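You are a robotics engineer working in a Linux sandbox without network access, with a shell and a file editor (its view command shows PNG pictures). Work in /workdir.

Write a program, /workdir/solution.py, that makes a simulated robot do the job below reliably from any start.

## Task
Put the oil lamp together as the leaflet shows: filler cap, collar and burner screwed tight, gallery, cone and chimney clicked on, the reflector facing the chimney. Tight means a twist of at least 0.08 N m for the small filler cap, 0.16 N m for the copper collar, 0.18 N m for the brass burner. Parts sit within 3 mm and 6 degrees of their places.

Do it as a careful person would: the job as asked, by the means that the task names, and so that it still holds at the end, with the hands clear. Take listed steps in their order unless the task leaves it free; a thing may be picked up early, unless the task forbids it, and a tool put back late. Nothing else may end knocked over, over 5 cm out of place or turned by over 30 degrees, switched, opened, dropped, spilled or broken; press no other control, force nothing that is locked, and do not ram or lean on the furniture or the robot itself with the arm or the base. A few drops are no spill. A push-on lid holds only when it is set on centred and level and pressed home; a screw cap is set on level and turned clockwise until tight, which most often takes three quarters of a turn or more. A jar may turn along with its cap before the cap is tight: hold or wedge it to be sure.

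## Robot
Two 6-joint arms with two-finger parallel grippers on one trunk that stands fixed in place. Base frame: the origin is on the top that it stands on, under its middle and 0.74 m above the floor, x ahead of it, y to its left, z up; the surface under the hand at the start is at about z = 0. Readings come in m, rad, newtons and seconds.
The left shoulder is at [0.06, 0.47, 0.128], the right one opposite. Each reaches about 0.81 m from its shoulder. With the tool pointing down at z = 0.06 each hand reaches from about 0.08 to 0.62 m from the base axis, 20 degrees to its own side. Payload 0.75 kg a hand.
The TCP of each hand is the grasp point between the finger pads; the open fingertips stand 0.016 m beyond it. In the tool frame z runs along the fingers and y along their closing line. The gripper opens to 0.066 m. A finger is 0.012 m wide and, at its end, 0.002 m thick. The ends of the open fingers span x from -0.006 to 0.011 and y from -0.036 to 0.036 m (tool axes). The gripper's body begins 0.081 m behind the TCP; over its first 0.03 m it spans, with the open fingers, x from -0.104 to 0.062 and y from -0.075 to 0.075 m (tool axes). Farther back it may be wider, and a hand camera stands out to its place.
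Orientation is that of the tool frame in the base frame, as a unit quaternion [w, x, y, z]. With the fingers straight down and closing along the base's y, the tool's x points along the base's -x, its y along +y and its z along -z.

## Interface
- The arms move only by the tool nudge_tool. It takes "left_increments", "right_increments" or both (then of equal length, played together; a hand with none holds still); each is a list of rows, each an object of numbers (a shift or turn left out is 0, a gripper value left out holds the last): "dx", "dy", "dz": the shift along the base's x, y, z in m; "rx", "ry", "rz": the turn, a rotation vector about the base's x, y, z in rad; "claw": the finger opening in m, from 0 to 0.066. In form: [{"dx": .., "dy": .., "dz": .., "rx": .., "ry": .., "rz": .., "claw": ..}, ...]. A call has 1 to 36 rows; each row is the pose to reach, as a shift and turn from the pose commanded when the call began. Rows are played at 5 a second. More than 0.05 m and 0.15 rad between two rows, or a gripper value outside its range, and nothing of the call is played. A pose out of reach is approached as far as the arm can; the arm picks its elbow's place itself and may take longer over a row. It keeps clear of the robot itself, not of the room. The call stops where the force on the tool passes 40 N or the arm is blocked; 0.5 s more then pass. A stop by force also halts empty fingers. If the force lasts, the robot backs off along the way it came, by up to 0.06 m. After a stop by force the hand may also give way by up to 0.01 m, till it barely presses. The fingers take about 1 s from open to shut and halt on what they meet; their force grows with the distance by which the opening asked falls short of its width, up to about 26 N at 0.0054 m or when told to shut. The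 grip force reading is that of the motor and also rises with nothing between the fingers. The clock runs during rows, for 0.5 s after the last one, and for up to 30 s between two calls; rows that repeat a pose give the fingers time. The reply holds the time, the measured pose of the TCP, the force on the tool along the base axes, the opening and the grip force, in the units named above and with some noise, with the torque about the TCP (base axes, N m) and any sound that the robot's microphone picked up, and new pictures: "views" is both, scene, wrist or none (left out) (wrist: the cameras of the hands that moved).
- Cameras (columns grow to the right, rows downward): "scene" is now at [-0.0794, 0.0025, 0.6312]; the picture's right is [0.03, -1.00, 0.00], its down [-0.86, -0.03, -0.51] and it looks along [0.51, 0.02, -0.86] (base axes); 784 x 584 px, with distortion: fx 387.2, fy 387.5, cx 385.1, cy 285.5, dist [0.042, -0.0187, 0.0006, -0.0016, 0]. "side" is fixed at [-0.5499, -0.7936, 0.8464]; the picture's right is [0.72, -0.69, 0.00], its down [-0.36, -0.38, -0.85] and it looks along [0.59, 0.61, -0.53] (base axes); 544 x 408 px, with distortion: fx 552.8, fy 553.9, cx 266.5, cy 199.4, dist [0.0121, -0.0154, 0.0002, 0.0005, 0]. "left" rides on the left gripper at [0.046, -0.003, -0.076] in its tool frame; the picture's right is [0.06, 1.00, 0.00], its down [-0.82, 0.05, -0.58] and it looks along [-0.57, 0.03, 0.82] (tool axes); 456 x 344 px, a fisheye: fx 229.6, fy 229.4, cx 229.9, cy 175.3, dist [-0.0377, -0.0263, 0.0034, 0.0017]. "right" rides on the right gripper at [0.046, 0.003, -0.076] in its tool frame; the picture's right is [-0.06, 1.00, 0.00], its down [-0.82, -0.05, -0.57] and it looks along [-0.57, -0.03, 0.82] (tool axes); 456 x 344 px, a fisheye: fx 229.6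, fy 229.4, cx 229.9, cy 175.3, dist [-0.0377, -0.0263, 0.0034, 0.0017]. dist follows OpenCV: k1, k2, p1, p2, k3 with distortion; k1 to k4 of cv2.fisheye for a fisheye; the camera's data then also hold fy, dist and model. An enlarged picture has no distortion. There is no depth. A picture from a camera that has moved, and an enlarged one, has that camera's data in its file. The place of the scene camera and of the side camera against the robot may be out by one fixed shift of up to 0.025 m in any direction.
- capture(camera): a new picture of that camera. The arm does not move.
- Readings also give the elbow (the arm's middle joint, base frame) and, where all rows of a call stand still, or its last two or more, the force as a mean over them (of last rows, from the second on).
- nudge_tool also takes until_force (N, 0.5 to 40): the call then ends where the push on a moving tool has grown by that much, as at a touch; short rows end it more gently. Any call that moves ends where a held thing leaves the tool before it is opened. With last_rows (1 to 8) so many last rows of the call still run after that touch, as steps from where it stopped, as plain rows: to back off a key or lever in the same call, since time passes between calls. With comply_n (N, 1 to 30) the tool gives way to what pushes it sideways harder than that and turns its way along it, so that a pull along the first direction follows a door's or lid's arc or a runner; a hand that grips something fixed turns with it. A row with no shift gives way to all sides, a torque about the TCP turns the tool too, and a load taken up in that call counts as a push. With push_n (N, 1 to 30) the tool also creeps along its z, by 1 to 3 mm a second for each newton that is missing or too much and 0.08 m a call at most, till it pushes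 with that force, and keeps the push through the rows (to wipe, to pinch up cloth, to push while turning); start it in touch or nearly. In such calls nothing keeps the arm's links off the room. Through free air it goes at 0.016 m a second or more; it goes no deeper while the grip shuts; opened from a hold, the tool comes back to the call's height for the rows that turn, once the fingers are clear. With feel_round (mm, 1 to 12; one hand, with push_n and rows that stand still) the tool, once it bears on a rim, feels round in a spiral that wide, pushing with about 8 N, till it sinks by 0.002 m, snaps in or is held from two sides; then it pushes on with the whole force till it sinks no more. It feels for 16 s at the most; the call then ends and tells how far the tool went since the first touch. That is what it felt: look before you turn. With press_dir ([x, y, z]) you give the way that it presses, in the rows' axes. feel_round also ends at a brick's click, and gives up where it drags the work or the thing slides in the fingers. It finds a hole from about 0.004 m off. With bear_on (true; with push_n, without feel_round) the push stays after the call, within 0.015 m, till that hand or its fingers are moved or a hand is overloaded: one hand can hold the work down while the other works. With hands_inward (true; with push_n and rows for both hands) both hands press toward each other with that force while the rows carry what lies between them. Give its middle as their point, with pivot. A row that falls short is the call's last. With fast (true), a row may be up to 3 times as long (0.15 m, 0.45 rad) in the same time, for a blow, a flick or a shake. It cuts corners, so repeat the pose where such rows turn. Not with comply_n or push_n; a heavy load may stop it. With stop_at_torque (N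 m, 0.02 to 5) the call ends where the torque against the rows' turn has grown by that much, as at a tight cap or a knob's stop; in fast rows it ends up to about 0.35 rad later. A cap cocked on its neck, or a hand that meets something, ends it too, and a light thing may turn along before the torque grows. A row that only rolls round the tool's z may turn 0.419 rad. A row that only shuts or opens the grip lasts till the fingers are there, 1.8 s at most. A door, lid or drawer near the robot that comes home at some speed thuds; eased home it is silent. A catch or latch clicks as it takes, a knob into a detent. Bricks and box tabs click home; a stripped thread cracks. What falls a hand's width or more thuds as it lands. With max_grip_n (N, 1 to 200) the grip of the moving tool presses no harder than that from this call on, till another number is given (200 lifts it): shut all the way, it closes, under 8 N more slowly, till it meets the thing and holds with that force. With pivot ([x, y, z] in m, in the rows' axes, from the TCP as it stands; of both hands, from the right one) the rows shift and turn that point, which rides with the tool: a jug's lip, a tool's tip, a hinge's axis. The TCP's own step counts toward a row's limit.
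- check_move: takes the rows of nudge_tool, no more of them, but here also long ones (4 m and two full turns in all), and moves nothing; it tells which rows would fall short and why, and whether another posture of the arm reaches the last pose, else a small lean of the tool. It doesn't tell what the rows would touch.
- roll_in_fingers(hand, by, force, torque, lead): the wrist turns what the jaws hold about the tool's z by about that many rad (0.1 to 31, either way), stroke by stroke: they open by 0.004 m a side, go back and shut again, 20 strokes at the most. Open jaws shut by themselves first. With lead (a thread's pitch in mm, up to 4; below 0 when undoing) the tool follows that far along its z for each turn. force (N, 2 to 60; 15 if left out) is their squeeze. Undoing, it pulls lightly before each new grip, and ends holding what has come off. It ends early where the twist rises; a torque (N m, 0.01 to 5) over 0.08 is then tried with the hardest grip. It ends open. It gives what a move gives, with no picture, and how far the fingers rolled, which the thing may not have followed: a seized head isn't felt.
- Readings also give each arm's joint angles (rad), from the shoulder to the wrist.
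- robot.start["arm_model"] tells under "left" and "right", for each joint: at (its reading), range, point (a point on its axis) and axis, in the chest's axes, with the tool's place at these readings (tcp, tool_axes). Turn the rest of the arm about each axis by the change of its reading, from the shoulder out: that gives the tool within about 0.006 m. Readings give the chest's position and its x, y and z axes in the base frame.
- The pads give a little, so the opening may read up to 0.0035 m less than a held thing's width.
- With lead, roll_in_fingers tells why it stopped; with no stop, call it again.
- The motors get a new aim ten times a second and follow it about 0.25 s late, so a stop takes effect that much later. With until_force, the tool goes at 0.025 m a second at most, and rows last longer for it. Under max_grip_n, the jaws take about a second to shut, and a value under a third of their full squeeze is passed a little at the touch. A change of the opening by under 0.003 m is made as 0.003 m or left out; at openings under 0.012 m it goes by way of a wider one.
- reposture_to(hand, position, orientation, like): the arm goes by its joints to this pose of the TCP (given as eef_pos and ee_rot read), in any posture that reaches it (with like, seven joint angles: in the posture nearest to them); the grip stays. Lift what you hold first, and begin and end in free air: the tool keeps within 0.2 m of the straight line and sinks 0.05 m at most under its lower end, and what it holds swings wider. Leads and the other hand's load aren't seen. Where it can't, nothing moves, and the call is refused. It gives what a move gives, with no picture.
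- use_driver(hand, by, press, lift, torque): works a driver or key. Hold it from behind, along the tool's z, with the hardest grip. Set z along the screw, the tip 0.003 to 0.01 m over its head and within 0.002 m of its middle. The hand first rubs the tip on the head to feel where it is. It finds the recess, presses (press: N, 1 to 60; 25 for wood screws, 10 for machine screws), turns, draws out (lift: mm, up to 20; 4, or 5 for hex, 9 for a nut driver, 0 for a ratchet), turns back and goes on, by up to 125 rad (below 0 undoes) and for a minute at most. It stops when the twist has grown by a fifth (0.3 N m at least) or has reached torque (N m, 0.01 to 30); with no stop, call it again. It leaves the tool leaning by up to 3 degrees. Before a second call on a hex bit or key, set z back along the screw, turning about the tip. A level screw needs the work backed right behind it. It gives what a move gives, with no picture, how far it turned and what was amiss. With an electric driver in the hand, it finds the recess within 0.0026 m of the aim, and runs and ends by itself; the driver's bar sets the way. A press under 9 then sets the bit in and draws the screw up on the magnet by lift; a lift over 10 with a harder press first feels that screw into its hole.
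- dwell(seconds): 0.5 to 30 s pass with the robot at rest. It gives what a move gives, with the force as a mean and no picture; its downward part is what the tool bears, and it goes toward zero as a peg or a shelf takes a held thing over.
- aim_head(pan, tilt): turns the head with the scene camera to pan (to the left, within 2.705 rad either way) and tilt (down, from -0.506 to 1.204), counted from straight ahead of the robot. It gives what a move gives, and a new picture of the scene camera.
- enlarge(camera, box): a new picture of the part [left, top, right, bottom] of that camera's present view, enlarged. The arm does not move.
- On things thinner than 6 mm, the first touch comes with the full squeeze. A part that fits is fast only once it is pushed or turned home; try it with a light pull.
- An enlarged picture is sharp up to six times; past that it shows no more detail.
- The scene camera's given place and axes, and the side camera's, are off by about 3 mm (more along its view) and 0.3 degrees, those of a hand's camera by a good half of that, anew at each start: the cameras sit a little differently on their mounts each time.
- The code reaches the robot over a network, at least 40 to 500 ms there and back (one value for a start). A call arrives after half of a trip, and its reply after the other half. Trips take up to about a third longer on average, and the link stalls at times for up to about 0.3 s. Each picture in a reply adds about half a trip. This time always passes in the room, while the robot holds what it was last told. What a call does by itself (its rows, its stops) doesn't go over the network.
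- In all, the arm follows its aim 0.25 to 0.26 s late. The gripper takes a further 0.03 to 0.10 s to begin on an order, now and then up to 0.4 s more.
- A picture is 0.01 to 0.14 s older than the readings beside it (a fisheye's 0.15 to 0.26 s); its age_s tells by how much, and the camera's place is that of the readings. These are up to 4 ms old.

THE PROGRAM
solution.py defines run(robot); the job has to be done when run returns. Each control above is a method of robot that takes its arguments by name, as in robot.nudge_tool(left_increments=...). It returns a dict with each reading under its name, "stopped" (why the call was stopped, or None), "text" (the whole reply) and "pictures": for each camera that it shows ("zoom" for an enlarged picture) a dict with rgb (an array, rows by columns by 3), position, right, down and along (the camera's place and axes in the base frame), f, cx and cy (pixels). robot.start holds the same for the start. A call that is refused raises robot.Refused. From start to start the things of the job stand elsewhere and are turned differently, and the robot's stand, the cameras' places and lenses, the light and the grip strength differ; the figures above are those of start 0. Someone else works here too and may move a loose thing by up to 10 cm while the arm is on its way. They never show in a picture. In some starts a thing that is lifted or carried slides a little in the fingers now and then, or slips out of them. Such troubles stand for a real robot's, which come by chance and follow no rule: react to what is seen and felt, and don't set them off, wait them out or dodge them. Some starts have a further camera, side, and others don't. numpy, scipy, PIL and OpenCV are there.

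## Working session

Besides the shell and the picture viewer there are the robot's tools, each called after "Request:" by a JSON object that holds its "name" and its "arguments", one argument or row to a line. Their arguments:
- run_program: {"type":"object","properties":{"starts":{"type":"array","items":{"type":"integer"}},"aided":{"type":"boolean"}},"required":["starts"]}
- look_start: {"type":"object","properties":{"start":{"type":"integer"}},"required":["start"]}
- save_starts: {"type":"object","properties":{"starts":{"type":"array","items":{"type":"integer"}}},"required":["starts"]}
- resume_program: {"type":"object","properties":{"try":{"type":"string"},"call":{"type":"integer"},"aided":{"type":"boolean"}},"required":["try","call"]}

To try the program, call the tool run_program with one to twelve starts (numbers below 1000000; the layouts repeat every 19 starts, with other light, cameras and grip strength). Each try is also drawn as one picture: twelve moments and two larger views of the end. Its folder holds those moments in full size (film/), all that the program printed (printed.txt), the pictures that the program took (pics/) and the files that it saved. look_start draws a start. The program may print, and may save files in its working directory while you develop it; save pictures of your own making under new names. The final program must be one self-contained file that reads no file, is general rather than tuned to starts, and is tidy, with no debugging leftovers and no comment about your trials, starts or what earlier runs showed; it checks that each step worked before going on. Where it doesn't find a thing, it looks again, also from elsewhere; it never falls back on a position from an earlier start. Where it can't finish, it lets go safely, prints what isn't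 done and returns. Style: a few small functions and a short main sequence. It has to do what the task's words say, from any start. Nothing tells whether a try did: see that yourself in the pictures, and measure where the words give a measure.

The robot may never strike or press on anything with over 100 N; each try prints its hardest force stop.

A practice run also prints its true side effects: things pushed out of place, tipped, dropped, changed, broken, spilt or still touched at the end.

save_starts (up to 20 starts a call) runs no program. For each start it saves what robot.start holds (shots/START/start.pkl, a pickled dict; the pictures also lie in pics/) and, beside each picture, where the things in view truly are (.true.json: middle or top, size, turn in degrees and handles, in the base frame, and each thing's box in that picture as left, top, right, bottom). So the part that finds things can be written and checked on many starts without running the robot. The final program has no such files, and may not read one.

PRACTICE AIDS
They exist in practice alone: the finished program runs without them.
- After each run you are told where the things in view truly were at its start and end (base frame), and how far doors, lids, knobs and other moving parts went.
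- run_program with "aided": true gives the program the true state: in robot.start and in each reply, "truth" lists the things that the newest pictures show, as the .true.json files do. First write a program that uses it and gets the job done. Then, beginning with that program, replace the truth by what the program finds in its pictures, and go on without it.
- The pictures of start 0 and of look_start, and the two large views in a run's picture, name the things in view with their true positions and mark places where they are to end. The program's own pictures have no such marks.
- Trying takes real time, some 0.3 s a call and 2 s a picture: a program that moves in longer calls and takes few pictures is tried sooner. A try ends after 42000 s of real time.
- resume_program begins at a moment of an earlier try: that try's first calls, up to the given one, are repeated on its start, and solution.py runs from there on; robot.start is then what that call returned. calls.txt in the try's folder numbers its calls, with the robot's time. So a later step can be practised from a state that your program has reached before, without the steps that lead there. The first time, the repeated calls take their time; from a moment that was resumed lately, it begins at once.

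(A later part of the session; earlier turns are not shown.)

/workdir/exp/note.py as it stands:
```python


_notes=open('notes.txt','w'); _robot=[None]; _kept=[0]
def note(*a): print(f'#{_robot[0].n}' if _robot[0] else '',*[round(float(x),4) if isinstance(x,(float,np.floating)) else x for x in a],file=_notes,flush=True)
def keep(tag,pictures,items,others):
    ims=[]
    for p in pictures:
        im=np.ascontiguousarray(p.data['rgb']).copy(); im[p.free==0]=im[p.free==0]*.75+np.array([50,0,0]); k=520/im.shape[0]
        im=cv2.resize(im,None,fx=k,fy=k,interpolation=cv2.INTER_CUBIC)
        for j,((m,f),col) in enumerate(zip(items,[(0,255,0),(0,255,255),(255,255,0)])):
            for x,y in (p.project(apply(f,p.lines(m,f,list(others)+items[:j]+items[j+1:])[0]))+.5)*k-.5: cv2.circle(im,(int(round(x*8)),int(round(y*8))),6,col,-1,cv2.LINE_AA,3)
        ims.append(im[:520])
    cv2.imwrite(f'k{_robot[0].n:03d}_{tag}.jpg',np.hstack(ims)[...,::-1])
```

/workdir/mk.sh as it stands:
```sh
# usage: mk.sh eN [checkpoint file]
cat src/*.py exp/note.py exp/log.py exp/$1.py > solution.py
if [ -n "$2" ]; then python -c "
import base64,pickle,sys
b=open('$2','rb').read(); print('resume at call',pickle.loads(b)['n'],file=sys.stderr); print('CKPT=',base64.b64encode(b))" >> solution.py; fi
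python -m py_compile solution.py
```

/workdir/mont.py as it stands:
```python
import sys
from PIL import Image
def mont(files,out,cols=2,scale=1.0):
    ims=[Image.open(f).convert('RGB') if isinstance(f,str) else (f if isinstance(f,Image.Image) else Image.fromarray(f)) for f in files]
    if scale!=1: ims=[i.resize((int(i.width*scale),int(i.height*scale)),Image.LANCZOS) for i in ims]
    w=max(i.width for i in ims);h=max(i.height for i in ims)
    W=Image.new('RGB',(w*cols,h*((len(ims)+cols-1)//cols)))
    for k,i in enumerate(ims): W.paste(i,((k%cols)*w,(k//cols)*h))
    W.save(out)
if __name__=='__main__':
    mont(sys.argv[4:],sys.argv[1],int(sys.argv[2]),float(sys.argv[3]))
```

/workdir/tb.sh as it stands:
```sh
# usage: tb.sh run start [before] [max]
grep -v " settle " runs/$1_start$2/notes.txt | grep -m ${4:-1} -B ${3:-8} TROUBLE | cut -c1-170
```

```bash
cd /workdir && cat src/70_plan.py src/80_work.py
```

```text
# ---------------------------------------------------------------- planning grasps

@dataclass
class Part:
    """How a part is held and put on. Heights (mm) are those of its bottom on the lamp."""
    top: float                   # where it is just clear of the lamp
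    gate: float                  # where it enters its narrow place
    rest: float                  # where it comes to rest before it is screwed or clicked on
    seat: float                  # where it ends
    width: float                 # of the place where it is held
    grasp: float                 # the TCP's height over its bottom
    over: np.ndarray = field(default_factory=lambda: np.eye(4))
    slants: tuple = (0, -12, 12, -24, 24)    # degrees between the fingers and its axis that are worth trying
    twist: float = 0.0           # N m that make it tight
    push: tuple = ()             # the opening and the fingertips' height for pressing it till it clicks

    def at(self, height):
        return self.over @ shift(z=height * MM)


PARTS = {
    "fount": Part(0, 0, 0, 0, 30, 72.5),
    "cap": Part(64, 64, 57, 52, 25, 22, FILLER, twist=0.08),
    "collar": Part(66, 66, 60, 55, 40, 19, twist=0.16),
    "wick": Part(81, 29, 14, 14, 13, 91.5, slants=(-35, -25, 0, 25, 35)),
    "burner": Part(115, 99, 73, 68.4, 43.6, 23, twist=0.18),
    "gallery": Part(115, 102.5, 94, 92.5, 59.2, 18, push=(30, 2.5)),
    "cone": Part(115, 102.5, 96.5, 95, 32, 22, push=(16, 30.4)),
    "chimney": Part(126, 105.5, 96.5, 95, 40, 134, slants=(-95, -80, -65, -52, 0, 52, 65, 80, 95), push=(50, 103)),
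    "reflector": Part(45.7, 45.7, 14.5, 14.5, 15.8, 72, shift(y=0.0725), slants=(42, 55, 70)),
}
SLANTED = ("wick", "chimney", "reflector")
HOVER = 0.025


def spare_opening(name):
    return min(PARTS[name].width * MM + 0.022, OPEN)


def reflector_grasps():
    """By the edges of its stem from behind, or by the rim of its dish, along the slope there."""
    stem = [shift(z=PARTS["reflector"].grasp * MM) @ turn(z=way * np.pi / 2) @ turn(y=np.pi + way * slant * DEG) @ shift(z=-0.005)
            for way in (1, -1) for slant in PARTS["reflector"].slants]
    rim = [shift(y=-0.009, z=0.1345) @ turn(z=spin) @ turn(y=np.pi + slant * DEG) @ shift(z=-0.047) @ turn(x=-0.256 * np.cos(spin))
           for spin in (0, np.pi) for slant in (-75, -60, -45, -30, 30, 45, 60, 75)]
    return [tool for tool in stem if MODELS["reflector"].distance(apply(tool, PALM.skin)).min() > 0.01] + rim


def grasps(name, frame):
    """Tool frames, in the part's own, that hold it."""
    if name == "reflector":
        return reflector_grasps()
    part, spins = PARTS[name], np.arange(0, 360, 15) * DEG
    if name == "burner":
        spins = spins[np.abs(np.cos(spins)) > 0.7]
    elif lean(frame) > 0.6:
        spins = np.arctan2(frame[2, 1], frame[2, 0]) + np.array([0, 15, -15, 180, 195, 165]) * DEG
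    return [shift(z=part.grasp * MM) @ turn(z=spin) @ turn(y=np.pi + slant * DEG) for spin in spins for slant in part.slants]


def comfort(arm, tools):
    """The postures of these tool poses and how far they keep from awkward ones, or None if one is out of reach."""
    postures = [inverse(arm.side, tool) for tool in tools]
    if any(q is None for q in postures) or np.abs(np.diff(postures, axis=0)).max(initial=0) > 1:
        return None
    q = np.array(postures)
    return q, -(np.maximum(0.7 - q[:, 2], 0) + np.maximum(q[:, 2] - 2.3, 0) + np.maximum(0.8 - q[:, 4], 0)
                + 0.15 * q[:, 3] ** 2 + 0.02 * q[:, 5] ** 2).max()


def rate(room, arm, tools, name, without):
    """How well the open hand can take these poses: the more the better, and None for not at all."""
    rated = comfort(arm, tools)
    if rated is None:
        return None
    gap = room.clearance(arm, rated[0], (name, *without), spare_opening(name), table=False).min()
    return rated[1] + 60 * min(gap, 0.025) if gap > 0.005 else None


def lift_for(room, name):
    return 0.06 if name in room.in_holder else 0.05


def ways_to_pick(room, name):
    """(rating, arm, grasp) for each way in which the part can be taken, the best first."""
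    frame, ways = room.places[name], []
    for arm, grasp in product(room.arms, grasps(name, frame)):
        tool = frame @ grasp
        rating = rate(room, arm, [tool @ BACK_OFF, tool, shift(z=lift_for(room, name)) @ tool], name, ())
        if rating is not None:
            ways.append((rating - (name not in SLANTED) * 2 * lean(grasp @ turn(y=np.pi)), arm, grasp))
    return sorted(ways, key=lambda way: -way[0])


def way_to_put(room, arm, name, grasp):
    """The best turn of the part about its axis for putting it on the lamp with this grasp, and its rating."""
    part, lamp, ways = PARTS[name], room.places["fount"], []
    for spin in (0,) if name == "reflector" else np.arange(0, 360, 20) * DEG:
        tools = [lamp @ part.at(height) @ turn(z=spin) @ grasp for height in (part.top + HOVER / MM, part.seat)]
        rating = rate(room, arm, tools + [tools[1] @ BACK_OFF], name, () if name in SLANTED else ("fount",))
        if rating is not None:
            ways.append((rating, spin))
    return max(ways, default=None)


def plan(room, name):
    """The arm and grasp that suit the part best, where it is and on the lamp, or None."""
    best, puts = (-np.inf, None), {}
    for rating, arm, grasp in ways_to_pick(room, name):
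        kind = (arm, *grasp[2, :3].round(2))
        if rating > best[0] and kind not in puts:
            puts[kind] = put = way_to_put(room, arm, name, grasp)
            if put and min(rating, put[0]) > best[0]:
                best = min(rating, put[0]), (arm, grasp)
    return best[1]


def lookout(room, arm, target):
    """The way to a posture from which this hand's camera sees, from the side, what the other hand does at the target."""
    worker, found = room.other(arm), []
    outward = np.arctan2(*(target - shoulder(arm.side))[1::-1])
    for azimuth, tilt, roll, distance, aside in room.random.uniform([-1.5, 0.3, -3, 0.27, 0.2], [1.5, 1.5, 3, 0.42, 0.8], (900, 5)):
        tool = viewpoint(arm, target, outward + azimuth, tilt, roll, distance, aside)
        sight = (apply(tool, arm.mount[:3, 3]) - target) / distance
        rated = 0.2 < sight[2] < 0.6 and comfort(arm, [tool])
        if rated:
            found.append((rated[1] + min(abs(sight @ worker.tool[:3, 1]), 0.6) - sight[2] - 2 * distance, rated[0][0], sight * distance))
    screens = room.things("fount") + room.robot_parts([]) + [(PALM, worker.tool)]
    for _, q, sight in sorted(found, key=lambda each: -each[0])[:60]:
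        ray = target + np.linspace(0, 0.85, 30)[:, None] * sight
        if room.clearance(arm, [q])[0] > 0.035 and all(model.distance(apply(inv(frame), ray)).min() > 0.025 for model, frame in screens):
            with suppress(Trouble):
                return room.route(arm, q)
    raise Trouble(f"the {arm.name} hand has no place to watch from")


def work_place(room):
    """A place for the fount that both hands reach, with room round it and its bracket to the front left.

    Returns it with the height at which the fount gets there.
    """
    here, places = room.places["fount"], []
    swing = wrap(heading(here) + 35 * DEG)
    swing *= abs(swing) > 15 * DEG
    rim = np.array([(x * MM, y * MM, z) for x, y in disc(70) + [(-13, 79), (13, 79)] for z in (0.005, 0.03)])
    things = room.things("fount") + room.robot_parts([])
    tall = [(room.model(name), room.places[name]) for name in ("leaflet", "reflector") if name in room.places]
    for x, y in [here[:2, 3], *product(np.arange(0.15, 0.37, 0.01), np.arange(-0.1, 0.1, 0.01))]:
        reach = np.hypot(x - 0.06, abs(y) + 0.47)
        if reach < 0.57:
            way = [standing(*(here[:2, 3] + k * ([x, y] - here[:2, 3])), heading(here) - k * swing) for k in np.linspace(0.1, 1, 10)]
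            points = np.array([apply(frame, rim) for frame in way])
            low, high = (np.min([model.distance(apply(inv(frame), points + rise * UP)).min(1) for model, frame in things], 0)
                         for rise in (0, 0.042))
            mast = [[x, y, z] for z in (0.1, 0.16, 0.22)]
            air = min([model.distance(apply(inv(frame), mast), 0.2).min() for model, frame in tall], default=1)
            cost = (size([x, y] - here[:2, 3]) + 10 * max(reach - 0.52, 0) + 8 * max(0.035 - low[-1], 0) + 6 * max(0.15 - air, 0)
                    + 0.12 * (low.min() < 0.008) + 10 * (min(high.min(), low[-1]) < 0.008))
            places.append((cost, way[-1], 0.006 if low.min() >= 0.008 else 0.05))
    note("work place", min(places, key=lambda place: place[0])[0])
    return min(places, key=lambda place: place[0])[1:]


# ---------------------------------------------------------------- handling

SEEN_FROM_HAND = np.array([0.01, 0.01, 0.003, 0.012, 0.012, 0.08])
LAMP_FROM_HAND = np.array([0.005, 0.005, 0.004, 0.012, 0.012, 0.05])
ON_LAMP = np.array([0.001, 0.001, 0.002, 0.01, 0.01, 0.2])
WEIGHT_DROOP = 0.009
IN_FINGERS = np.array([0.003, 0.003, 0.003, 0.08, 0.08, 0.08])


def locate(room, eyes, arm, name, reach=0.015, turns=(0,)):
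    """Where a thing stands, as this hand's camera sees it."""
    model, guess = room.model(name), room.places[name]
    others = room.things(name, "leaflet")
    picture = eyes.close_up(arm, apply(guess, [0, 0, model.ball[0][2]]), model.ball[1] + size(model.ball[0][:2]) + reach)
    guesses = [guess @ turn(z=degrees * DEG) for degrees in turns]
    fit = best_fit(model, picture, guesses, reach, SEEN_FROM_HAND * (3 if name in SLANTED else 1), others)
    note("locate", name, fit.match, change(fit.frame, guess) * [1e3, 1e3, 1e3, 57, 57, 57])
    keep("locate", [picture], [(model, fit.frame)], others)
    if fit.match < 0.45:
        raise Trouble(f"the {name} is not where it was")
    return fit.frame


def take(room, eyes, arm, name, grasp):
    """Come down on a thing, looking again on the way, and shut the fingers on it."""
    room.move(arm, room.places[name] @ grasp @ BACK_OFF, claw=spare_opening(name))
    for back, reach, turns in ((0.03, 0.015, range(-60, 61, 4) if name == "burner" else [0]), (0.018, 0.006, [0])):
        room.places[name] = locate(room, eyes, arm, name, reach, turns)
        tool = room.places[name] @ grasp
        arm.settle(tool @ shift(z=-back), (0, 0, TIP), tool[:3, 2], 1.2 * MM)
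    arm.advance(tool, tool[:3, 2], 0.005)
    short = apply(inv(arm.tool), tool[:3, 3])[2]
    if short > 0.008:
        raise Trouble(f"the fingers do not get round the {name}")
    if short > 0.002:
        arm.advance(tool @ shift(z=short), tool[:3, 2])
    note("at grasp", change(tool, arm.tool)[:3] * 1000)
    arm.grip(0)
    note("grip", name, arm.opening)
    if not -6.5 < arm.opening / MM - PARTS[name].width < 2 and not (name == "reflector" and grasp[2, 3] > 0.1):
        raise Trouble(f"the fingers did not shut on the {name}")
    arm.load = name, inv(arm.tool) @ room.places.pop(name)


def let_go(room, arm):
    """Open the fingers and draw them back. What they held stands upright."""
    arm.press(3)
    name, held = arm.load
    frame = arm.tool @ held
    arm.grip(arm.opening + 0.016)
    room.places[name], arm.load = standing(*frame[:2, 3], heading(frame), frame[2, 3]), None
    arm.back_off()


def place_fount(room, eyes):
    """Move the fount, just clear of the table and of what lies in its way, to where both hands can work on it."""
    goal, height = work_place(room)
    here = room.places["fount"]
    note("fount to", goal[:2, 3], heading(goal) / DEG, "from", here[:2, 3], heading(here) / DEG, height)
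    if size(change(goal, here)[:2]) < 0.012 and abs(change(goal, here)[5]) < 10 * DEG:
        return
    for _, arm, grasp in ways_to_pick(room, "fount"):
        way = [changed(here, change(goal, here) * k) @ grasp for k in np.linspace(0, 1, 8)]
        if rate(room, arm, way + [way[-1] @ BACK_OFF], "fount", ()) is not None:
            take(room, eyes, arm, "fount", grasp)
            arm.lift(height + WEIGHT_DROOP)
            show(arm, "lifted")
            arm.glide(shift(z=height + WEIGHT_DROOP) @ goal @ inv(arm.load[1]), 0.006)
            show(arm, "slid")
            arm.advance(shift(z=-0.002) @ goal @ inv(arm.load[1]))
            show(arm, "down")
            let_go(room, arm)
            return
    raise Trouble("no hand can move the fount")


def watch(room, eyes, arm):
    """Measure, with both hands' cameras, the held part against the lamp."""
    name, held = arm.load
    model, part, lamp = MODELS[name], arm.tool @ held, room.places["fount"]
    others, pictures = [(model, part)] + room.things("fount", "leaflet"), []
    for viewer in (arm, room.other(arm)):
        foot = apply(lamp, [0, 0, 0.04])
        views = [eyes.close_up(viewer, (foot + part[:3, 3]) / 2, 0.075)]
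        if name in SLANTED:
            views.append(eyes.close_up(viewer, apply(part, model.ball[0]), model.ball[1]))
        start = views[0].slide(room.lamp, lamp, 0.012, others, level=viewer is arm)[0]
        fit = Fit(room.lamp, views[:1], lamp, LAMP_FROM_HAND, others, start)
        note("  lamp", viewer.name, fit.match, change(fit.frame, lamp) * [1e3, 1e3, 1e3, 57, 57, 57])
        if fit.match < 0.5:
            keep("watch", views, [(model, part), (room.lamp, fit.frame)], [])
            raise Trouble("the lamp is not where it was")
        lamp = fit.frame if viewer is arm else lamp
        pictures += [eyes.develop(viewer, view.data, lamp @ inv(fit.frame)) for view in views]
    fit = Fit(model, pictures, part, IN_FINGERS, [(room.lamp, lamp)])
    note("  part", fit.match, "moved", change(fit.frame, part) * [1e3, 1e3, 1e3, 57, 57, 57], "on lamp",
         change(inv(lamp @ PARTS[name].over) @ fit.frame, np.eye(4))[:3] * 1e3, lean(inv(lamp) @ fit.frame) / DEG)
    keep("watch", pictures, [(model, fit.frame), (room.lamp, lamp)], [])
    if fit.match < 0.4:
        raise Trouble(f"the {name} is not in the fingers as it was")
    arm.load = name, inv(arm.tool) @ fit.frame
    room.places["fount"] = lamp


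def on_lamp(room, arm):
    """The held part's frame, counted from the lamp's foot under its place."""
    name, held = arm.load
    return inv(room.places["fount"] @ PARTS[name].over) @ arm.tool @ held


def holding_at(room, arm, height):
    """The tool pose that holds its load upright at this height over its place."""
    name, held = arm.load
    spin = 0 if name == "reflector" else heading(on_lamp(room, arm))
    return room.places["fount"] @ PARTS[name].at(height) @ turn(z=spin) @ inv(held)


def height_on_lamp(room, arm):
    return on_lamp(room, arm)[2, 3] / MM


def line_up(room, eyes, arm, height, within):
    """Hold the part upright over its place, and correct till the cameras show it there."""
    for _ in range(3):
        arm.settle(holding_at(room, arm, height), arm.load[1][:3, 3], within=0.7 * within)
        watch(room, eyes, arm)
        frame = on_lamp(room, arm)
        if size(frame[:2, 3]) < within and lean(frame) < 1.5 * DEG:
            return


def lower(room, arm, height):
    """Lower the part in short steps, till it is at this height or something stops it."""
    start, axes = height_on_lamp(room, arm), arm.tool[:3, :3]
    for goal in np.linspace(start, height, int((abs(start - height) - 2) / 13) + 2)[1:] if start > height + 2 else ():
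        bottom = (room.places["fount"] @ PARTS[arm.load[0]].at(goal))[:3, 3]
        arm.advance(pose(bottom - axes @ arm.load[1][:3, 3], axes))
        note("   lower", goal, on_lamp(room, arm)[:3, 3] * 1000, arm.force)
        if height_on_lamp(room, arm) > goal + 6:
            return


def insert(room, eyes, arm):
    """Line the part up over the lamp and again just over its narrow place, and lower it till it rests."""
    name = arm.load[0]
    part = PARTS[name]
    for _ in range(6):
        if not part.gate - 3 < height_on_lamp(room, arm) < part.gate + 3:
            line_up(room, eyes, arm, part.top + 9, 1.5 * MM)
            lower(room, arm, part.gate + 9)
        if height_on_lamp(room, arm) < part.gate + 15:
            line_up(room, eyes, arm, part.gate + 4, 0.8 * MM)
            lower(room, arm, part.rest - 3)
            watch(room, eyes, arm)
        if height_on_lamp(room, arm) < min(part.rest + 4, part.gate - 2.5):
            return
    raise Trouble(f"the {name} does not go in")


def grasp_for_stroke(room, arm, name):
    """The upright grasp that leaves the wrist the longest clockwise turn."""
    frame = room.places[name]
    upright = [(grasp, inverse(arm.side, frame @ grasp)) for grasp in grasps(name, frame) if grasp[2, 2] < -0.999]
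    return max(((grasp, q) for grasp, q in upright if q is not None), key=lambda way: arm.side * way[1][5])[0]


def sits_tight(room, eyes, arm, name):
    """Whether the part is down on its seat, and has not sprung back as the fingers left it."""
    left_at = room.places[name]
    room.places[name] = locate(room, eyes, arm, name, 0.006, range(-8, 100, 4) if name == "burner" else [0])
    lamp = locate(room, eyes, arm, "fount", 0.015, range(-30, 11, 4))
    height = (inv(lamp) @ room.places[name])[2, 3] / MM
    note("SEAT", name, height - PARTS[name].seat, wrap(heading(room.places[name]) - heading(left_at)) / DEG)
    return height < PARTS[name].seat + 3 and wrap(heading(room.places[name]) - heading(left_at)) < 8 * DEG


def screw_tight(room, eyes, arm, name):
    """Run the part down its thread, then twist it slowly, bearing on it so that the fount stays put."""
    last_turns = []
    for _ in range(12):
        take(room, eyes, arm, name, grasp_for_stroke(room, arm, name))
        if last_turns:
            arm.press(last_turns.pop(0))
            show(arm, "pressed")
            tight = not arm.twist(0.7, 0.03, stop_at_torque=1.5 * PARTS[name].twist + 0.03)
        else:
            arm.press(4)
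            tight = False
            if not arm.twist(arm.wrist_room(1), 0.14, stop_at_torque=0.06):
                last_turns = [8, 14, 20]
        show(arm, "twisted")
        let_go(room, arm)
        arm.restate()
        tr(room.robot, name, "fount")
        if tight:
            if sits_tight(room, eyes, arm, name):
                return
            last_turns = []
    raise Trouble(f"the {name} does not get tight")


def pressing_pose(room, arm, name):
    """The tool's axes for pressing on the part: upright, or leaning as little as its reach allows."""
    tips = apply(room.places[name], [0, 0, PARTS[name].push[1] * MM])
    above = 2 * MODELS[name].ball[0][2] - PARTS[name].push[1] * MM + 0.02
    ways = []
    for spin, slant in product(np.arange(0, 360, 15) * DEG, np.array([0, -10, 10, -20, 20, -30, 30]) * DEG):
        tool = pose(tips) @ turn(z=spin) @ turn(y=np.pi + slant) @ shift(z=-TIP)
        rating = rate(room, arm, [tool, shift(z=above) @ tool], name, ("fount",))
        if rating is not None:
            ways.append((rating - 0.8 * abs(slant), tool, above))
    if not ways:
        raise Trouble(f"the {arm.name} hand cannot press on the {name}")
    return max(ways, key=lambda way: way[0])[1:]


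def push_home(room, eyes, arm, name):
    """Set the fingertips on the part and press harder and harder till it clicks."""
    opening, height = PARTS[name].push
    tool, above = pressing_pose(room, arm, name)
    note("press slant", 180 - lean(tool) / DEG)
    room.move(arm, shift(z=above) @ tool, claw=opening * MM)
    for rise in (above - 0.005, 0.013):
        room.places[name] = locate(room, eyes, arm, name, 0.008)
        tool = pose(apply(room.places[name], [0, 0, height * MM]), tool[:3, :3]) @ shift(z=-TIP)
        arm.settle(shift(z=rise) @ tool, (0, 0, TIP))
    arm.advance(shift(z=-0.003) @ tool); show(arm, "touch")
    for newtons in (10, 15, 20, 24, 28, 31, 33, 33):
        if not room.clicked:
            arm.press(newtons); show(arm, newtons)
    arm.press(3)
    arm.grip(arm.opening + 0.008)
    arm.lift(above)
    if not room.clicked:
        raise Trouble(f"the {name} does not click")
```

```bash
cd /workdir && cat src/90_main.py
```

```text
# ---------------------------------------------------------------- the steps

def seen_on_lamp(room, eyes, name):
    """The frame in which the head's camera sees the part on the lamp, or None."""
    part, model, lamp = PARTS[name], MODELS[name], room.places["fount"]
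    guess, others = lamp @ part.at(part.seat), [(room.lamp, lamp)]
    picture = eyes.close_up(None, apply(guess, model.ball[0]), model.ball[1] + 0.02)
    guesses = [guess @ turn(z=degrees * DEG) for degrees in (TURNS[name] if name == "burner" else [0])]
    fit = best_fit(model, picture, guesses, 0.004, ON_LAMP, others)
    note("on lamp", name, fit.match, change(fit.frame, lamp @ part.at(part.seat)) * [1e3, 1e3, 1e3, 57, 57, 57])
    keep("confirm", [picture], [(model, fit.frame), (room.lamp, lamp)], [])
    return fit.frame if fit.match > 0.45 else None


def survey(room, eyes, *needed):
    """With the hands out of the way, find everything that is neither held nor on the lamp."""
    room.park()
    room.places.pop(room.set_on, None)
    before = dict(room.places)
    missing = eyes.search([name for name in LOOKS if name not in (room.set_on, *room.mounted) and not room.holder_of(name)])
    room.places.update({name: before[name] for name in missing if name in before})
    note("missing", missing)
    for name in needed:
        if name in missing:
            raise Trouble(f"the {name} is not to be seen")
    if room.set_on:
        name, frame = room.set_on, seen_on_lamp(room, eyes, room.set_on)
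        if frame is not None:
            room.places[name] = frame
        elif name in LOOKS and not eyes.search([name]):
            room.set_on = None
        else:
            raise Trouble(f"the {name} is not to be seen")


def pick_up(room, eyes, name):
    planned = plan(room, name)
    if not planned:
        raise Trouble(f"no hand can take the {name}")
    arm, grasp = planned
    note("PICK", name, arm.name, 180 - lean(grasp) / DEG)
    take(room, eyes, arm, name, grasp)
    height = lift_for(room, name)
    room.in_holder.discard(name)
    arm.lift(height)
    return arm


def put_on(room, eyes, arm):
    """Set the held part on the lamp, with the other hand watching."""
    (name, held), watcher = arm.load, room.other(arm)
    part, lamp = PARTS[name], room.places["fount"]
    way = way_to_put(room, arm, name, inv(held))
    if not way:
        raise Trouble(f"the {arm.name} hand cannot bring the {name} to the lamp")
    room.move(arm, lamp @ part.at(part.top + HOVER / MM) @ turn(z=way[1]) @ inv(held))
    watcher.travel(lookout(room, watcher, apply(lamp, part.at(part.gate)[:3, 3])), claw=OPEN)
    arm.clicked = watcher.clicked = False
    watch(room, eyes, arm)
    insert(room, eyes, arm)
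    room.set_on = name
    let_go(room, arm)


def fasten(room, eyes, name):
    part = PARTS[name]
    arm = min(room.arms, key=lambda arm: size(room.places[name][:3, 3] - shoulder(arm.side)))
    room.park(room.other(arm))
    if part.twist:
        screw_tight(room, eyes, arm, name)
    elif part.push and not room.clicked:
        push_home(room, eyes, arm, name)


def fit_part(room, eyes, name):
    """One try at a step of the leaflet, from wherever the last try left off."""
    if room.set_on != name:
        put_on(room, eyes, room.holder_of(name) or pick_up(room, eyes, name))
        tr(room.robot, name, "fount")
    fasten(room, eyes, name)
    survey(room, eyes, "fount")
    if room.set_on != name:
        raise Trouble(f"the {name} is not on the lamp")
    frame = inv(room.places["fount"]) @ room.places[name]
    room.mounted[name] = PARTS[name].at(PARTS[name].seat) @ turn(z=heading(frame))
    room.lamp, room.set_on = room.lamp.joined(MODELS[name], room.mounted[name]), None
    del room.places[name]


def withdraw(room, arm):
    """After trouble, get the hand clear of what it was working at."""
    arm.restate()
    if arm.load and arm.load[0] in (room.set_on, "fount"):
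        let_go(room, arm)
    elif arm.load:
        name = arm.load[0]
        frame = on_lamp(room, arm)
        if size(frame[:2, 3]) < 0.03:
            arm.lift(max(PARTS[name].top * MM + HOVER - frame[2, 3], 0.01))
    elif arm.tool[2, 3] < 0.26:
        arm.grip(max(arm.opening + 0.016, 0.03))
        if inverse(arm.side, arm.tool @ BACK_OFF, 0.02) is not None:
            arm.back_off()


def keep_trying(room, eyes, step, name, tries=6):
    for attempt in range(tries):
        try:
            if attempt:
                for arm in room.arms:
                    withdraw(room, arm)
                survey(room, eyes, "fount", name)
            return step(room, eyes, name)
        except (Trouble, room.robot.Refused) as trouble:
            print(f"{name}: {trouble}")
            note("TROUBLE", name, trouble)
    raise Trouble(f"the step with the {name} failed {tries} times")


def set_out(room, eyes, name):
    survey(room, eyes, name)
    place_fount(room, eyes)
    survey(room, eyes, name)
```

```bash
cd /workdir && sh mk.sh e20
```

```text
(no output)
```

Request:
{"name": "run_program", "arguments": {
  "starts": [0,1,2,4,5,6,8,9],
  "aided": true
}}

```text
start 0: the program ran to its end; ended at 1815 s after 866 calls; force stops 0; side effects: none; picture: runs/042_start0/film.png
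truly, at the start (base frame, m): lamp fount middle [0.255, -0.079, 0.033], turned -109.0 degrees; lamp wick middle [0.178, 0.341, 0.056], turned -66.0 degrees; tin reflector middle [0.202, 0.271, 0.097], turned -66.0 degrees; small filler cap middle [0.172, 0.076, 0.01], turned -16.0 degrees; copper collar middle [0.238, 0.122, 0.013], turned -175.0 degrees; brass burner middle [0.142, 0.148, 0.017], turned 111.0 degrees; pronged gallery middle [0.073, -0.173, 0.007], turned -81.0 degrees; flame cone middle [0.352, 0.13, 0.016], turned 43.0 degrees; glass chimney middle [0.31, -0.274, 0.031], turned 11.0 degrees; leaflet middle [0.519, -0.015, 0.133], turned -85.0 degrees; wick holder middle [0.197, 0.299, 0.023], turned -66.0 degrees
truly, at the end (base frame, m): lamp fount middle [0.246, -0.004, 0.033], turned -35.0 degrees; lamp wick middle [0.244, -0.009, 0.063], turned -49.0 degrees; tin reflector middle [0.281, 0.045, 0.106], turned -35.0 degrees; small filler cap middle [0.195, 0.009, 0.062], turned -49.0 degrees; copper collar middle [0.244, -0.008, 0.068], turned 172.0 degrees; brass burner middle [0.244, -0.002, 0.085], turned 85.0 degrees; pronged gallery middle [0.244, -0.008, 0.099], turned -91.0 degrees; flame cone middle [0.244, -0.008, 0.111], turned 67.0 degrees; glass chimney middle [0.244, -0.008, 0.17], turned -32.0 degrees; wick holder middle [0.197, 0.298, 0.023], turned -66.0 degrees; leaflet middle [0.43, -0.781, 0.133], turned 0.0 degrees
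DONE

start 1: the program ran to its end; ended at 649 s after 275 calls; force stops 0; side effects: lamp collar is still touched; picture: runs/042_start1/film.png
truly, at the start (base frame, m): lamp fount middle [0.161, 0.088, 0.033], turned -124.0 degrees; lamp wick middle [0.299, 0.33, 0.056], turned -80.0 degrees; tin reflector middle [0.305, 0.256, 0.097], turned -80.0 degrees; small filler cap middle [0.184, 0.238, 0.01], turned 98.0 degrees; copper collar middle [0.231, 0.407, 0.013], turned 95.0 degrees; brass burner middle [0.301, 0.112, 0.017], turned -95.0 degrees; pronged gallery middle [0.312, 0.014, 0.007], turned -3.0 degrees; flame cone middle [0.121, -0.197, 0.016], turned -158.0 degrees; glass chimney middle [0.259, -0.123, 0.034], turned -170.0 degrees; wick holder middle [0.307, 0.285, 0.023], turned -80.0 degrees; leaflet middle [0.492, 0.126, 0.133], turned -94.0 degrees; leaflet middle [0.43, -0.731, 0.133], turned 0.0 degrees
truly, at the end (base frame, m): lamp fount middle [0.168, 0.047, 0.033], turned -37.0 degrees; lamp wick middle [0.299, 0.33, 0.056], turned -80.0 degrees; tin reflector middle [0.305, 0.256, 0.097], turned -80.0 degrees; small filler cap middle [0.117, 0.062, 0.062], turned 84.0 degrees; copper collar middle [0.165, 0.038, 0.114], turned 29.0 degrees; brass burner middle [0.301, 0.112, 0.017], turned -95.0 degrees; pronged gallery middle [0.312, 0.014, 0.007], turned -3.0 degrees; flame cone middle [0.121, -0.197, 0.016], turned -158.0 degrees; glass chimney middle [0.259, -0.123, 0.034], turned -170.0 degrees; wick holder middle [0.307, 0.285, 0.023], turned -80.0 degrees; leaflet middle [0.492, 0.126, 0.133], turned -94.0 degrees
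collar: the collar is not in the fingers as it was
collar: the collar is not in the fingers as it was
collar: the collar is not in the fingers as it was
collar: the collar is not in the fingers as it was
GAVE UP the step with the collar failed 4 times

start 2: the program ran to its end; ended at 1390 s after 702 calls; force stops 0; side effects: lamp chimney is still touched; picture: runs/042_start2/film.png
truly, at the start (base frame, m): lamp fount middle [0.216, 0.084, 0.033], turned -7.0 degrees; lamp wick middle [0.301, 0.363, 0.056], turned -82.0 degrees; tin reflector middle [0.304, 0.289, 0.097], turned -82.0 degrees; small filler cap middle [0.347, -0.028, 0.01], turned -5.0 degrees; copper collar middle [0.122, 0.225, 0.013], turned 107.0 degrees; brass burner middle [0.242, -0.245, 0.017], turned -119.0 degrees; pronged gallery middle [0.183, -0.128, 0.007], turned 7.0 degrees; flame cone middle [0.303, -0.134, 0.016], turned 168.0 degrees; glass chimney middle [0.413, -0.336, 0.031], turned -56.0 degrees; wick holder middle [0.307, 0.317, 0.023], turned -82.0 degrees; leaflet middle [0.535, 0.038, 0.133], turned -78.0 degrees
truly, at the end (base frame, m): lamp fount middle [0.187, 0.039, 0.033], turned -39.0 degrees; lamp wick middle [0.184, 0.035, 0.063], turned -166.0 degrees; tin reflector middle [0.304, 0.289, 0.097], turned -82.0 degrees; small filler cap middle [0.137, 0.056, 0.062], turned 1.0 degrees; copper collar middle [0.184, 0.035, 0.068], turned 107.0 degrees; brass burner middle [0.182, 0.03, 0.085], turned -113.0 degrees; pronged gallery middle [0.184, 0.035, 0.099], turned 30.0 degrees; flame cone middle [0.184, 0.035, 0.111], turned -170.0 degrees; glass chimney middle [0.181, 0.03, 0.228], turned -44.0 degrees; wick holder middle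 [0.307, 0.317, 0.023], turned -82.0 degrees; leaflet middle [0.535, 0.038, 0.133], turned -78.0 degrees
chimney: the chimney is not in the fingers as it was
chimney: the chimney is not in the fingers as it was
chimney: the chimney is not in the fingers as it was
chimney: the chimney is not in the fingers as it was
GAVE UP the step with the chimney failed 4 times

start 4: the program ran to its end; ended at 1620 s after 823 calls; force stops 0; side effects: none; picture: runs/042_start4/film.png
truly, at the start (base frame, m): lamp fount middle [0.321, 0.023, 0.033], turned -66.0 degrees; lamp wick middle [0.267, 0.298, 0.056], turned -121.0 degrees; tin reflector middle [0.222, 0.238, 0.097], turned -121.0 degrees; small filler cap middle [0.13, 0.195, 0.01], turned 35.0 degrees; copper collar middle [0.369, 0.164, 0.013], turned 131.0 degrees; brass burner middle [0.101, -0.249, 0.017], turned 29.0 degrees; pronged gallery middle [0.212, -0.356, 0.007], turned -21.0 degrees; flame cone middle [0.176, -0.055, 0.016], turned 71.0 degrees; glass chimney middle [0.334, -0.226, 0.034], turned 167.0 degrees; wick holder middle [0.242, 0.258, 0.023], turned -121.0 degrees; leaflet middle [0.589, -0.006, 0.133], turned -86.0 degrees
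truly, at the end (base frame, m): lamp fount middle [0.286, 0.007, 0.033], turned -42.0 degrees; lamp wick middle [0.283, 0.003, 0.063], turned -30.0 degrees; tin reflector middle [0.327, 0.053, 0.107], turned -42.0 degrees; small filler cap middle [0.236, 0.026, 0.062], turned 90.0 degrees; copper collar middle [0.283, 0.003, 0.068], turned 84.0 degrees; brass burner middle [0.289, 0.004, 0.085], turned 3.0 degrees; pronged gallery middle [0.283, 0.003, 0.099], turned 17.0 degrees; flame cone middle [0.283, 0.003, 0.111], turned 145.0 degrees; glass chimney middle [0.283, 0.003, 0.17], turned -69.0 degrees; wick holder middle [0.244, 0.258, 0.023], turned -121.0 degrees; leaflet middle [0.48, -0.831, 0.133], turned 0.0 degrees
collar: the collar is not in the fingers as it was
DONE

start 5: the program ran to its end; ended at 438 s after 256 calls; force stops 0; side effects: none; picture: runs/042_start5/film.png
truly, at the start (base frame, m): lamp fount middle [0.234, 0.051, 0.033], turned -109.0 degrees; lamp wick middle [0.201, 0.326, 0.056], turned -52.0 degrees; tin reflector middle [0.241, 0.264, 0.097], turned -52.0 degrees; small filler cap middle [0.074, 0.264, 0.01], turned 105.0 degrees; copper collar middle [0.388, 0.277, 0.013], turned 73.0 degrees; brass burner middle [0.156, -0.124, 0.017], turned -111.0 degrees; pronged gallery middle [0.427, -0.298, 0.007], turned 64.0 degrees; flame cone middle [0.382, 0.074, 0.016], turned 132.0 degrees; glass chimney middle [0.259, -0.222, 0.031], turned -162.0 degrees; wick holder middle [0.23, 0.29, 0.023], turned -52.0 degrees; leaflet middle [0.551, 0.107, 0.133], turned -91.0 degrees
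truly, at the end (base frame, m): lamp fount middle [0.234, 0.027, 0.033], turned -62.0 degrees; lamp wick middle [0.201, 0.326, 0.056], turned -52.0 degrees; tin reflector middle [0.241, 0.264, 0.097], turned -52.0 degrees; small filler cap middle [0.194, 0.062, 0.062], turned 123.0 degrees; copper collar middle [0.301, 0.339, 0.017], turned -30.0 degrees; brass burner middle [0.156, -0.124, 0.017], turned -111.0 degrees; pronged gallery middle [0.427, -0.298, 0.007], turned 64.0 degrees; flame cone middle [0.382, 0.074, 0.016], turned 132.0 degrees; glass chimney middle [0.259, -0.222, 0.031], turned -162.0 degrees; wick holder middle [0.23, 0.29, 0.023], turned -52.0 degrees; leaflet middle [0.48, -0.781, 0.133], turned 0.0 degrees
collar: the left hand was stopped: stopped in row 5 (left hand): the held thing left the tool; the commanded pose is now the measured one
collar: the collar is not to be seen
collar: the collar is not to be seen
collar: the collar is not to be seen
GAVE UP the step with the collar failed 4 times

start 6: the program ran to its end; ended at 1523 s after 751 calls; force stops 0; side effects: none; picture: runs/042_start6/film.png
truly, at the start (base frame, m): lamp fount middle [0.233, 0.065, 0.033], turned 15.0 degrees; lamp wick middle [0.346, 0.35, 0.056], turned -96.0 degrees; tin reflector middle [0.332, 0.277, 0.097], turned -96.0 degrees; small filler cap middle [0.084, 0.061, 0.01], turned -68.0 degrees; copper collar middle [0.08, 0.236, 0.013], turned 4.0 degrees; brass burner middle [0.12, -0.168, 0.017], turned -132.0 degrees; pronged gallery middle [0.223, -0.139, 0.007], turned -116.0 degrees; flame cone middle [0.312, -0.082, 0.016], turned 87.0 degrees; glass chimney middle [0.33, -0.318, 0.034], turned -85.0 degrees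; leaflet middle [0.514, -0.014, 0.133], turned -82.0 degrees; wick holder middle [0.341, 0.304, 0.023], turned -96.0 degrees
truly, at the end (base frame, m): lamp fount middle [0.224, 0.024, 0.033], turned -42.0 degrees; lamp wick middle [0.221, 0.021, 0.064], turned -166.0 degrees; tin reflector middle [0.264, 0.069, 0.106], turned -42.0 degrees; small filler cap middle [0.174, 0.043, 0.062], turned 152.0 degrees; copper collar middle [0.221, 0.021, 0.068], turned 31.0 degrees; brass burner middle [0.216, 0.017, 0.085], turned -144.0 degrees; pronged gallery middle [0.221, 0.021, 0.099], turned -93.0 degrees; flame cone middle [0.221, 0.021, 0.111], turned 107.0 degrees; glass chimney middle [0.221, 0.021, 0.17], turned -14.0 degrees; wick holder middle [0.341, 0.304, 0.023], turned -96.0 degrees; leaflet middle [0.48, -0.781, 0.133], turned 0.0 degrees
DONE

start 8: the program ran to its end; ended at 1519 s after 840 calls; force stops 0; side effects: none; picture: runs/042_start8/film.png
truly, at the start (base frame, m): lamp fount middle [0.295, -0.066, 0.033], turned -74.0 degrees; lamp wick middle [0.289, 0.192, 0.056], turned -84.0 degrees; tin reflector middle [0.29, 0.118, 0.097], turned -84.0 degrees; small filler cap middle [0.183, 0.336, 0.01], turned 61.0 degrees; copper collar middle [0.3, 0.283, 0.013], turned 80.0 degrees; brass burner middle [0.047, -0.118, 0.017], turned 143.0 degrees; pronged gallery middle [0.177, -0.369, 0.007], turned 45.0 degrees; flame cone middle [0.122, -0.157, 0.016], turned 11.0 degrees; glass chimney middle [0.352, -0.343, 0.034], turned -78.0 degrees; wick holder middle [0.294, 0.146, 0.023], turned -84.0 degrees; leaflet middle [0.566, -0.103, 0.133], turned -98.0 degrees
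truly, at the end (base frame, m): lamp fount middle [0.177, -0.039, 0.033], turned -63.0 degrees; lamp wick middle [0.173, -0.041, 0.064], turned -73.0 degrees; tin reflector middle [0.231, -0.012, 0.106], turned -63.0 degrees; small filler cap middle [0.138, -0.003, 0.062], turned 0.0 degrees; copper collar middle [0.173, -0.041, 0.068], turned -84.0 degrees; brass burner middle [0.169, -0.046, 0.086], turned -131.0 degrees; pronged gallery middle [0.173, -0.041, 0.099], turned 86.0 degrees; flame cone middle [0.173, -0.041, 0.111], turned -123.0 degrees; glass chimney middle [0.173, -0.041, 0.17], turned 2.0 degrees; leaflet middle [0.48, -0.831, 0.133], turned 0.0 degrees
reflector: the fingers did not shut on the reflector
DONE

start 9: the program ran to its end; ended at 2204 s after 1251 calls; force stops 0; side effects: lamp chimney is still touched; picture: runs/042_start9/film.png
truly, at the start (base frame, m): lamp fount middle [0.334, 0.103, 0.033], turned -48.0 degrees; lamp wick middle [0.39, 0.365, 0.056], turned -73.0 degrees; tin reflector middle [0.405, 0.292, 0.097], turned -73.0 degrees; small filler cap middle [0.112, 0.175, 0.01], turned -65.0 degrees; copper collar middle [0.079, 0.264, 0.013], turned -71.0 degrees; brass burner middle [0.391, -0.109, 0.017], turned 27.0 degrees; pronged gallery middle [0.22, -0.065, 0.007], turned 153.0 degrees; flame cone middle [0.246, -0.17, 0.016], turned -2.0 degrees; glass chimney middle [0.358, -0.26, 0.034], turned 124.0 degrees; wick holder middle [0.403, 0.32, 0.023], turned -73.0 degrees; leaflet middle [0.602, -0.006, 0.133], turned -96.0 degrees
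truly, at the end (base frame, m): lamp fount middle [0.142, 0.046, 0.033], turned -65.0 degrees; lamp wick middle [0.138, 0.045, 0.064], turned 148.0 degrees; tin reflector middle [0.404, 0.292, 0.097], turned -73.0 degrees; small filler cap middle [0.105, 0.084, 0.062], turned -103.0 degrees; copper collar middle [0.138, 0.044, 0.068], turned -77.0 degrees; brass burner middle [0.141, 0.05, 0.085], turned 65.0 degrees; pronged gallery middle [0.138, 0.045, 0.099], turned 148.0 degrees; flame cone middle [0.138, 0.045, 0.111], turned 67.0 degrees; glass chimney middle [0.138, 0.046, 0.179], turned -30.0 degrees; wick holder middle [0.403, 0.32, 0.023], turned -73.0 degrees
chimney: the chimney does not go in
chimney: the chimney does not go in
chimney: the chimney does not go in
chimney: the chimney does not go in
GAVE UP the step with the chimney failed 4 times
```

```bash
cd /workdir && for s in 1 2 4; do echo "== $s"; sh tb.sh 042 $s 8 2; done; grep -h SEAT runs/042_start*/notes.txt | awk '{print $3,$4,$5}' | sort | column -c 200
```

```text
== 1
#198 PICK collar left 0.0
#200 locate collar 0.8075 [-0.15 -1.9   0.45 -0.21  0.46 -0.  ]
#202 locate collar 0.7589 [ 0.13  0.05  0.09  0.03  0.08 -0.  ]
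#204 at grasp [ 0.2   0.   -0.53]
#205 grip collar 0.037
#209   lamp left 0.8696 [-0.49  0.81 -0.96  0.36  0.11 -0.25]
#210   lamp right 0.9024 [ 1.11  0.1  -0.06  0.06  0.13  1.11]
#210   part 0.3362 moved [ 0.5  -0.6  -0.73  3.17 -1.    0.03] on lamp [ 2.49  1.11 96.2 ] 2.6905
#210 TROUBLE collar the collar is not in the fingers as it was
--
#227   seen cone 0.8333 True [ 111.53 -196.01    0.05] -0.0118
#227 missing []
#230   lamp left 0.8896 [-0.45  1.23 -0.78  0.45  0.   -0.26]
#231   lamp right 0.9042 [ 1.52  0.32  1.23 -0.15 -0.13  0.4 ]
#231   part 0.4479 moved [ 1.19 -2.37 -1.96 -3.02 -2.77  0.02] on lamp [ 5.43 -2.39 99.83] 5.4938
#234   lamp left 0.8226 [ 0.25 -0.46  0.27 -0.5   0.11  0.08]
#235   lamp right 0.9003 [ 0.87  0.28  1.37  0.28 -0.11  0.64]
#235   part 0.3947 moved [-0.39 -1.51 -0.58 -2.7   0.48 -0.01] on lamp [-0.51 -1.96 73.78] 2.3419
#235 TROUBLE collar the collar is not in the fingers as it was
== 2
#633 PICK chimney right 65.0
#635 locate chimney 0.6021 [-0.09 -0.16 -1.87 -0.2   0.13  0.15]
#637 locate chimney 0.6577 [ 0.52 -0.76 -1.22 -0.55  0.37 -0.36]
#640 at grasp [-0.52  2.77 -3.42]
#641 grip chimney 0.0394
#646   lamp right 0.6875 [ 1.19 -0.33 -0.82  0.19  0.26 -0.01]
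#648   lamp left 0.7658 [-0.02  0.81  1.72 -0.19 -0.59  0.02]
#648   part 0.3137 moved [ 0.76 -2.35 -1.06 -1.05 -0.3  -0.  ] on lamp [  0.34  -1.58 154.56] 1.4047
#648 TROUBLE chimney the chimney is not in the fingers as it was
#659   seen fount 0.8133 True [187.83  34.05   0.26] -39.3203
#660   seen holder 0.7136 True [311.91 316.88   0.18] -82.0835
#660 missing []
#664   lamp right 0.864 [ 1.2  -0.28  0.48 -0.06 -0.11 -0.  ]
#666   lamp left 0.7569 [-0.91  0.69 -0.41  0.22  0.12 -0.55]
#666   part 0.3974 moved [ 0.75 -1.95 -1.19 -0.35 -0.91  0.02] on lamp [  1.91  -5.63 148.95] 1.2142
#666 TROUBLE chimney the chimney is not in the fingers as it was
== 4
#198 PICK collar left 0.0
#200 locate collar 0.8333 [-0.32  0.46  0.81  0.45  0.23  0.01]
#202 locate collar 0.8204 [ 0.15 -0.24  0.24 -0.06 -0.11 -0.03]
#205 at grasp [-0.05  0.55  0.05]
#206 grip collar 0.0385
#210   lamp left 0.8423 [-0.05  0.93 -0.49  0.56  0.04 -0.11]
#211   lamp right 0.9175 [ 1.53 -0.5   0.58 -0.63 -0.48  0.29]
#211   part 0.3872 moved [ 0.64 -0.62  0.12 -1.82 -2.57  0.02] on lamp [-0.31 -0.18 96.58] 4.2573
#211 TROUBLE collar the collar is not in the fingers as it wasbash: column: command not found
```

```bash
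cd /workdir && for s in 5 8; do echo "== $s"; sh tb.sh 042 $s 8 2; done; echo == 9; sh tb.sh 042 9 22 1
```

```text
== 5
#199    T fount [0.234, 0.027, 0.033] -62.0 0 
#199 CKPT cap
#199 PICK collar left 0.0
#201 locate collar 0.8352 [-3.63  2.02 -0.45  0.52  0.36 -0.02]
#204 locate collar 0.8313 [-0.12 -0.38  0.57 -0.08  0.12  0.07]
#207 at grasp [0.3  0.34 0.39]
#208 grip collar 0.036
#210 !! {'stopped': 'stopped in row 5 (left hand): the held thing left the tool; the commanded pose is now the measured one'}
#210 TROUBLE collar the left hand was stopped: stopped in row 5 (left hand): the held thing left the tool; the commanded pose is now the measured one
--
#222   seen gallery 0.0766 False [ -40.9  -623.74   -0.  ] -0.0
#223   seen gallery 0.8325 True [ 429.25 -304.06   -0.03] -0.0035
#224   seen burner 0.8771 True [ 158.89 -121.56   -0.2 ] -111.7525
#225   seen collar 0.0293 False [ -41.74 -621.04   -0.  ] 0.0002
#226   seen collar 0.0685 False [ -41.24 -601.39    0.  ] 0.0031
#227   seen collar 0.0661 False [ -84.37 -607.54    0.01] 0.0019
#228   seen cone 0.8852 True [385.42  70.49   0.08] 0.0022
#228 missing ['collar']
#228 TROUBLE collar the collar is not to be seen
== 8
#774    T chimney [0.173, -0.041, 0.17] 2.0 0 
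#774    T fount [0.177, -0.039, 0.033] -63.0 0 
#774 CKPT chimney
#774 PICK reflector left 42.0
#776 locate reflector 0.9053 [-0.59  0.48  0.09 -0.2   0.99 -3.44]
#779 locate reflector 0.5463 [14.67  1.54  0.58 -0.29 -2.01  5.2 ]
#781 at grasp [-0.03 -0.17  0.13]
#782 grip reflector 0.0
#782 TROUBLE reflector the fingers did not shut on the reflector
== 9
#848   lamp right 0.8865 [0.1  0.44 0.27 0.02 0.02 0.03]
#850   lamp left 0.7914 [ 0.27 -1.92  0.11  0.22 -0.05 -0.11]
#850   part 0.7153 moved [ 0.13  0.11  0.08  0.09 -0.04 -0.05] on lamp [  0.52   1.12 111.29] 0.0974
#851    lower 102.3947 [ -0.87  -1.39 104.76] [ 0.3 -0.4  2.5]
#852    lower 93.5 [ -3.6   -2.59 104.72] [ 3.7  0.3 11.2]
#854   lamp right 0.7647 [ 0.28 -0.2  -0.61  0.24  0.15  0.16]
#856   lamp left 0.7917 [ 0.16 -1.49  0.98 -0.03 -0.23 -0.35]
#856   part 0.6288 moved [ 3.15 -2.14  0.12 -0.85 -1.25 -0.02] on lamp [ -1.17  -0.83 105.43] 0.606
#862   lamp right 0.9219 [ 0.42  0.08  1.39 -0.33 -0.26 -0.26]
#864   lamp left 0.7824 [-0.3  -1.69 -0.41  0.29  0.04 -0.09]
#864   part 0.7133 moved [-2.29  0.01 -0.08  0.11  0.96  0.01] on lamp [  1.04  -2.64 105.69] 1.2205
#870   lamp right 0.8768 [-0.29 -0.18 -0.65  0.04  0.06  0.09]
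#872   lamp left 0.7886 [ 0.02 -1.55  0.24  0.25 -0.01 -0.16]
#872   part 0.7103 moved [ 0.43  1.29 -0.21  0.47 -0.2   0.01] on lamp [ -0.62   1.29 108.91] 0.3403
#877   lamp right 0.8824 [ 0.04  0.11 -0.07  0.02 -0.06 -0.03]
#879   lamp left 0.7817 [-0.13 -1.79  0.17  0.25  0.03 -0.19]
#879   part 0.7329 moved [ 0.14  0.58  0.18  0.27 -0.02 -0.06] on lamp [ -0.29   0.34 111.14] 0.3614
#880    lower 102.3201 [ -1.07  -0.52 104.87] [ 0.4 -0.4  2.4]
#881    lower 93.5 [ -2.99  -1.3  104.81] [ 2.7 -0.3  9.4]
#883   lamp right 0.7534 [-0.29  0.03 -1.34  0.25  0.3   0.32]
#885   lamp left 0.7697 [ 0.14 -1.81  1.41  0.05 -0.32 -0.57]
#885   part 0.6238 moved [ 2.61 -1.59 -0.   -0.66 -1.04 -0.01] on lamp [ -0.98   0.37 106.12] 0.2682
#885 TROUBLE chimney the chimney does not go in
```

```bash
cd /workdir && grep -h SEAT runs/042_start*/notes.txt | awk '{printf "%s %.1f %.1f | ", $3,$4,$5}'; echo; python mont.py v/a.jpg 2 0.75 runs/042_start1/k210_watch.jpg runs/042_start4/k211_watch.jpg runs/042_start1/k235_watch.jpg runs/042_start0/$(ls runs/042_start0 | grep watch | sed -n 5p); python mont.py v/b.jpg 1 0.75 runs/042_start2/k648_watch.jpg runs/042_start9/k885_watch.jpg; ls runs/042_start0 | head -50 | tr '\n' ' '
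```

```text
cap -0.8 0.0 | collar 0.6 -0.0 | burner 0.5 -0.0 | cap -0.9 -0.0 | cap -0.7 0.0 | collar 0.4 -0.0 | burner -0.1 2.5 | cap -0.8 -0.0 | collar 0.7 -0.0 | burner 0.2 0.8 | cap -1.3 0.0 | cap -0.7 -0.0 | collar 0.4 -0.0 | burner -0.0 1.2 | cap -0.3 0.0 | collar 0.7 0.0 | burner 0.0 6.9 | cap -1.1 0.0 | collar 0.3 0.0 | burner 0.4 0.3 | 
calls.txt ck_burner.pkl ck_calib.pkl ck_cap.pkl ck_chimney.pkl ck_collar.pkl ck_cone.pkl ck_fount.pkl ck_gallery.pkl ck_reflector.pkl ck_wick.pkl film film.png k051_locate.jpg k053_locate.jpg k076_locate.jpg k078_locate.jpg k086_watch.jpg k089_watch.jpg k095_watch.jpg k098_watch.jpg k106_locate.jpg k108_locate.jpg k122_locate.jpg k124_locate.jpg k141_locate.jpg k143_locate.jpg k157_locate.jpg k159_locate.jpg k173_locate.jpg k175_locate.jpg k186_locate.jpg k187_locate.jpg k198_confirm.jpg k201_locate.jpg k203_locate.jpg k214_watch.jpg k219_watch.jpg k223_watch.jpg k229_watch.jpg k232_watch.jpg k240_locate.jpg k243_locate.jpg k257_locate.jpg k259_locate.jpg k274_locate.jpg k277_locate.jpg k291_locate.jpg k294_locate.jpg k306_locate.jpg 
```

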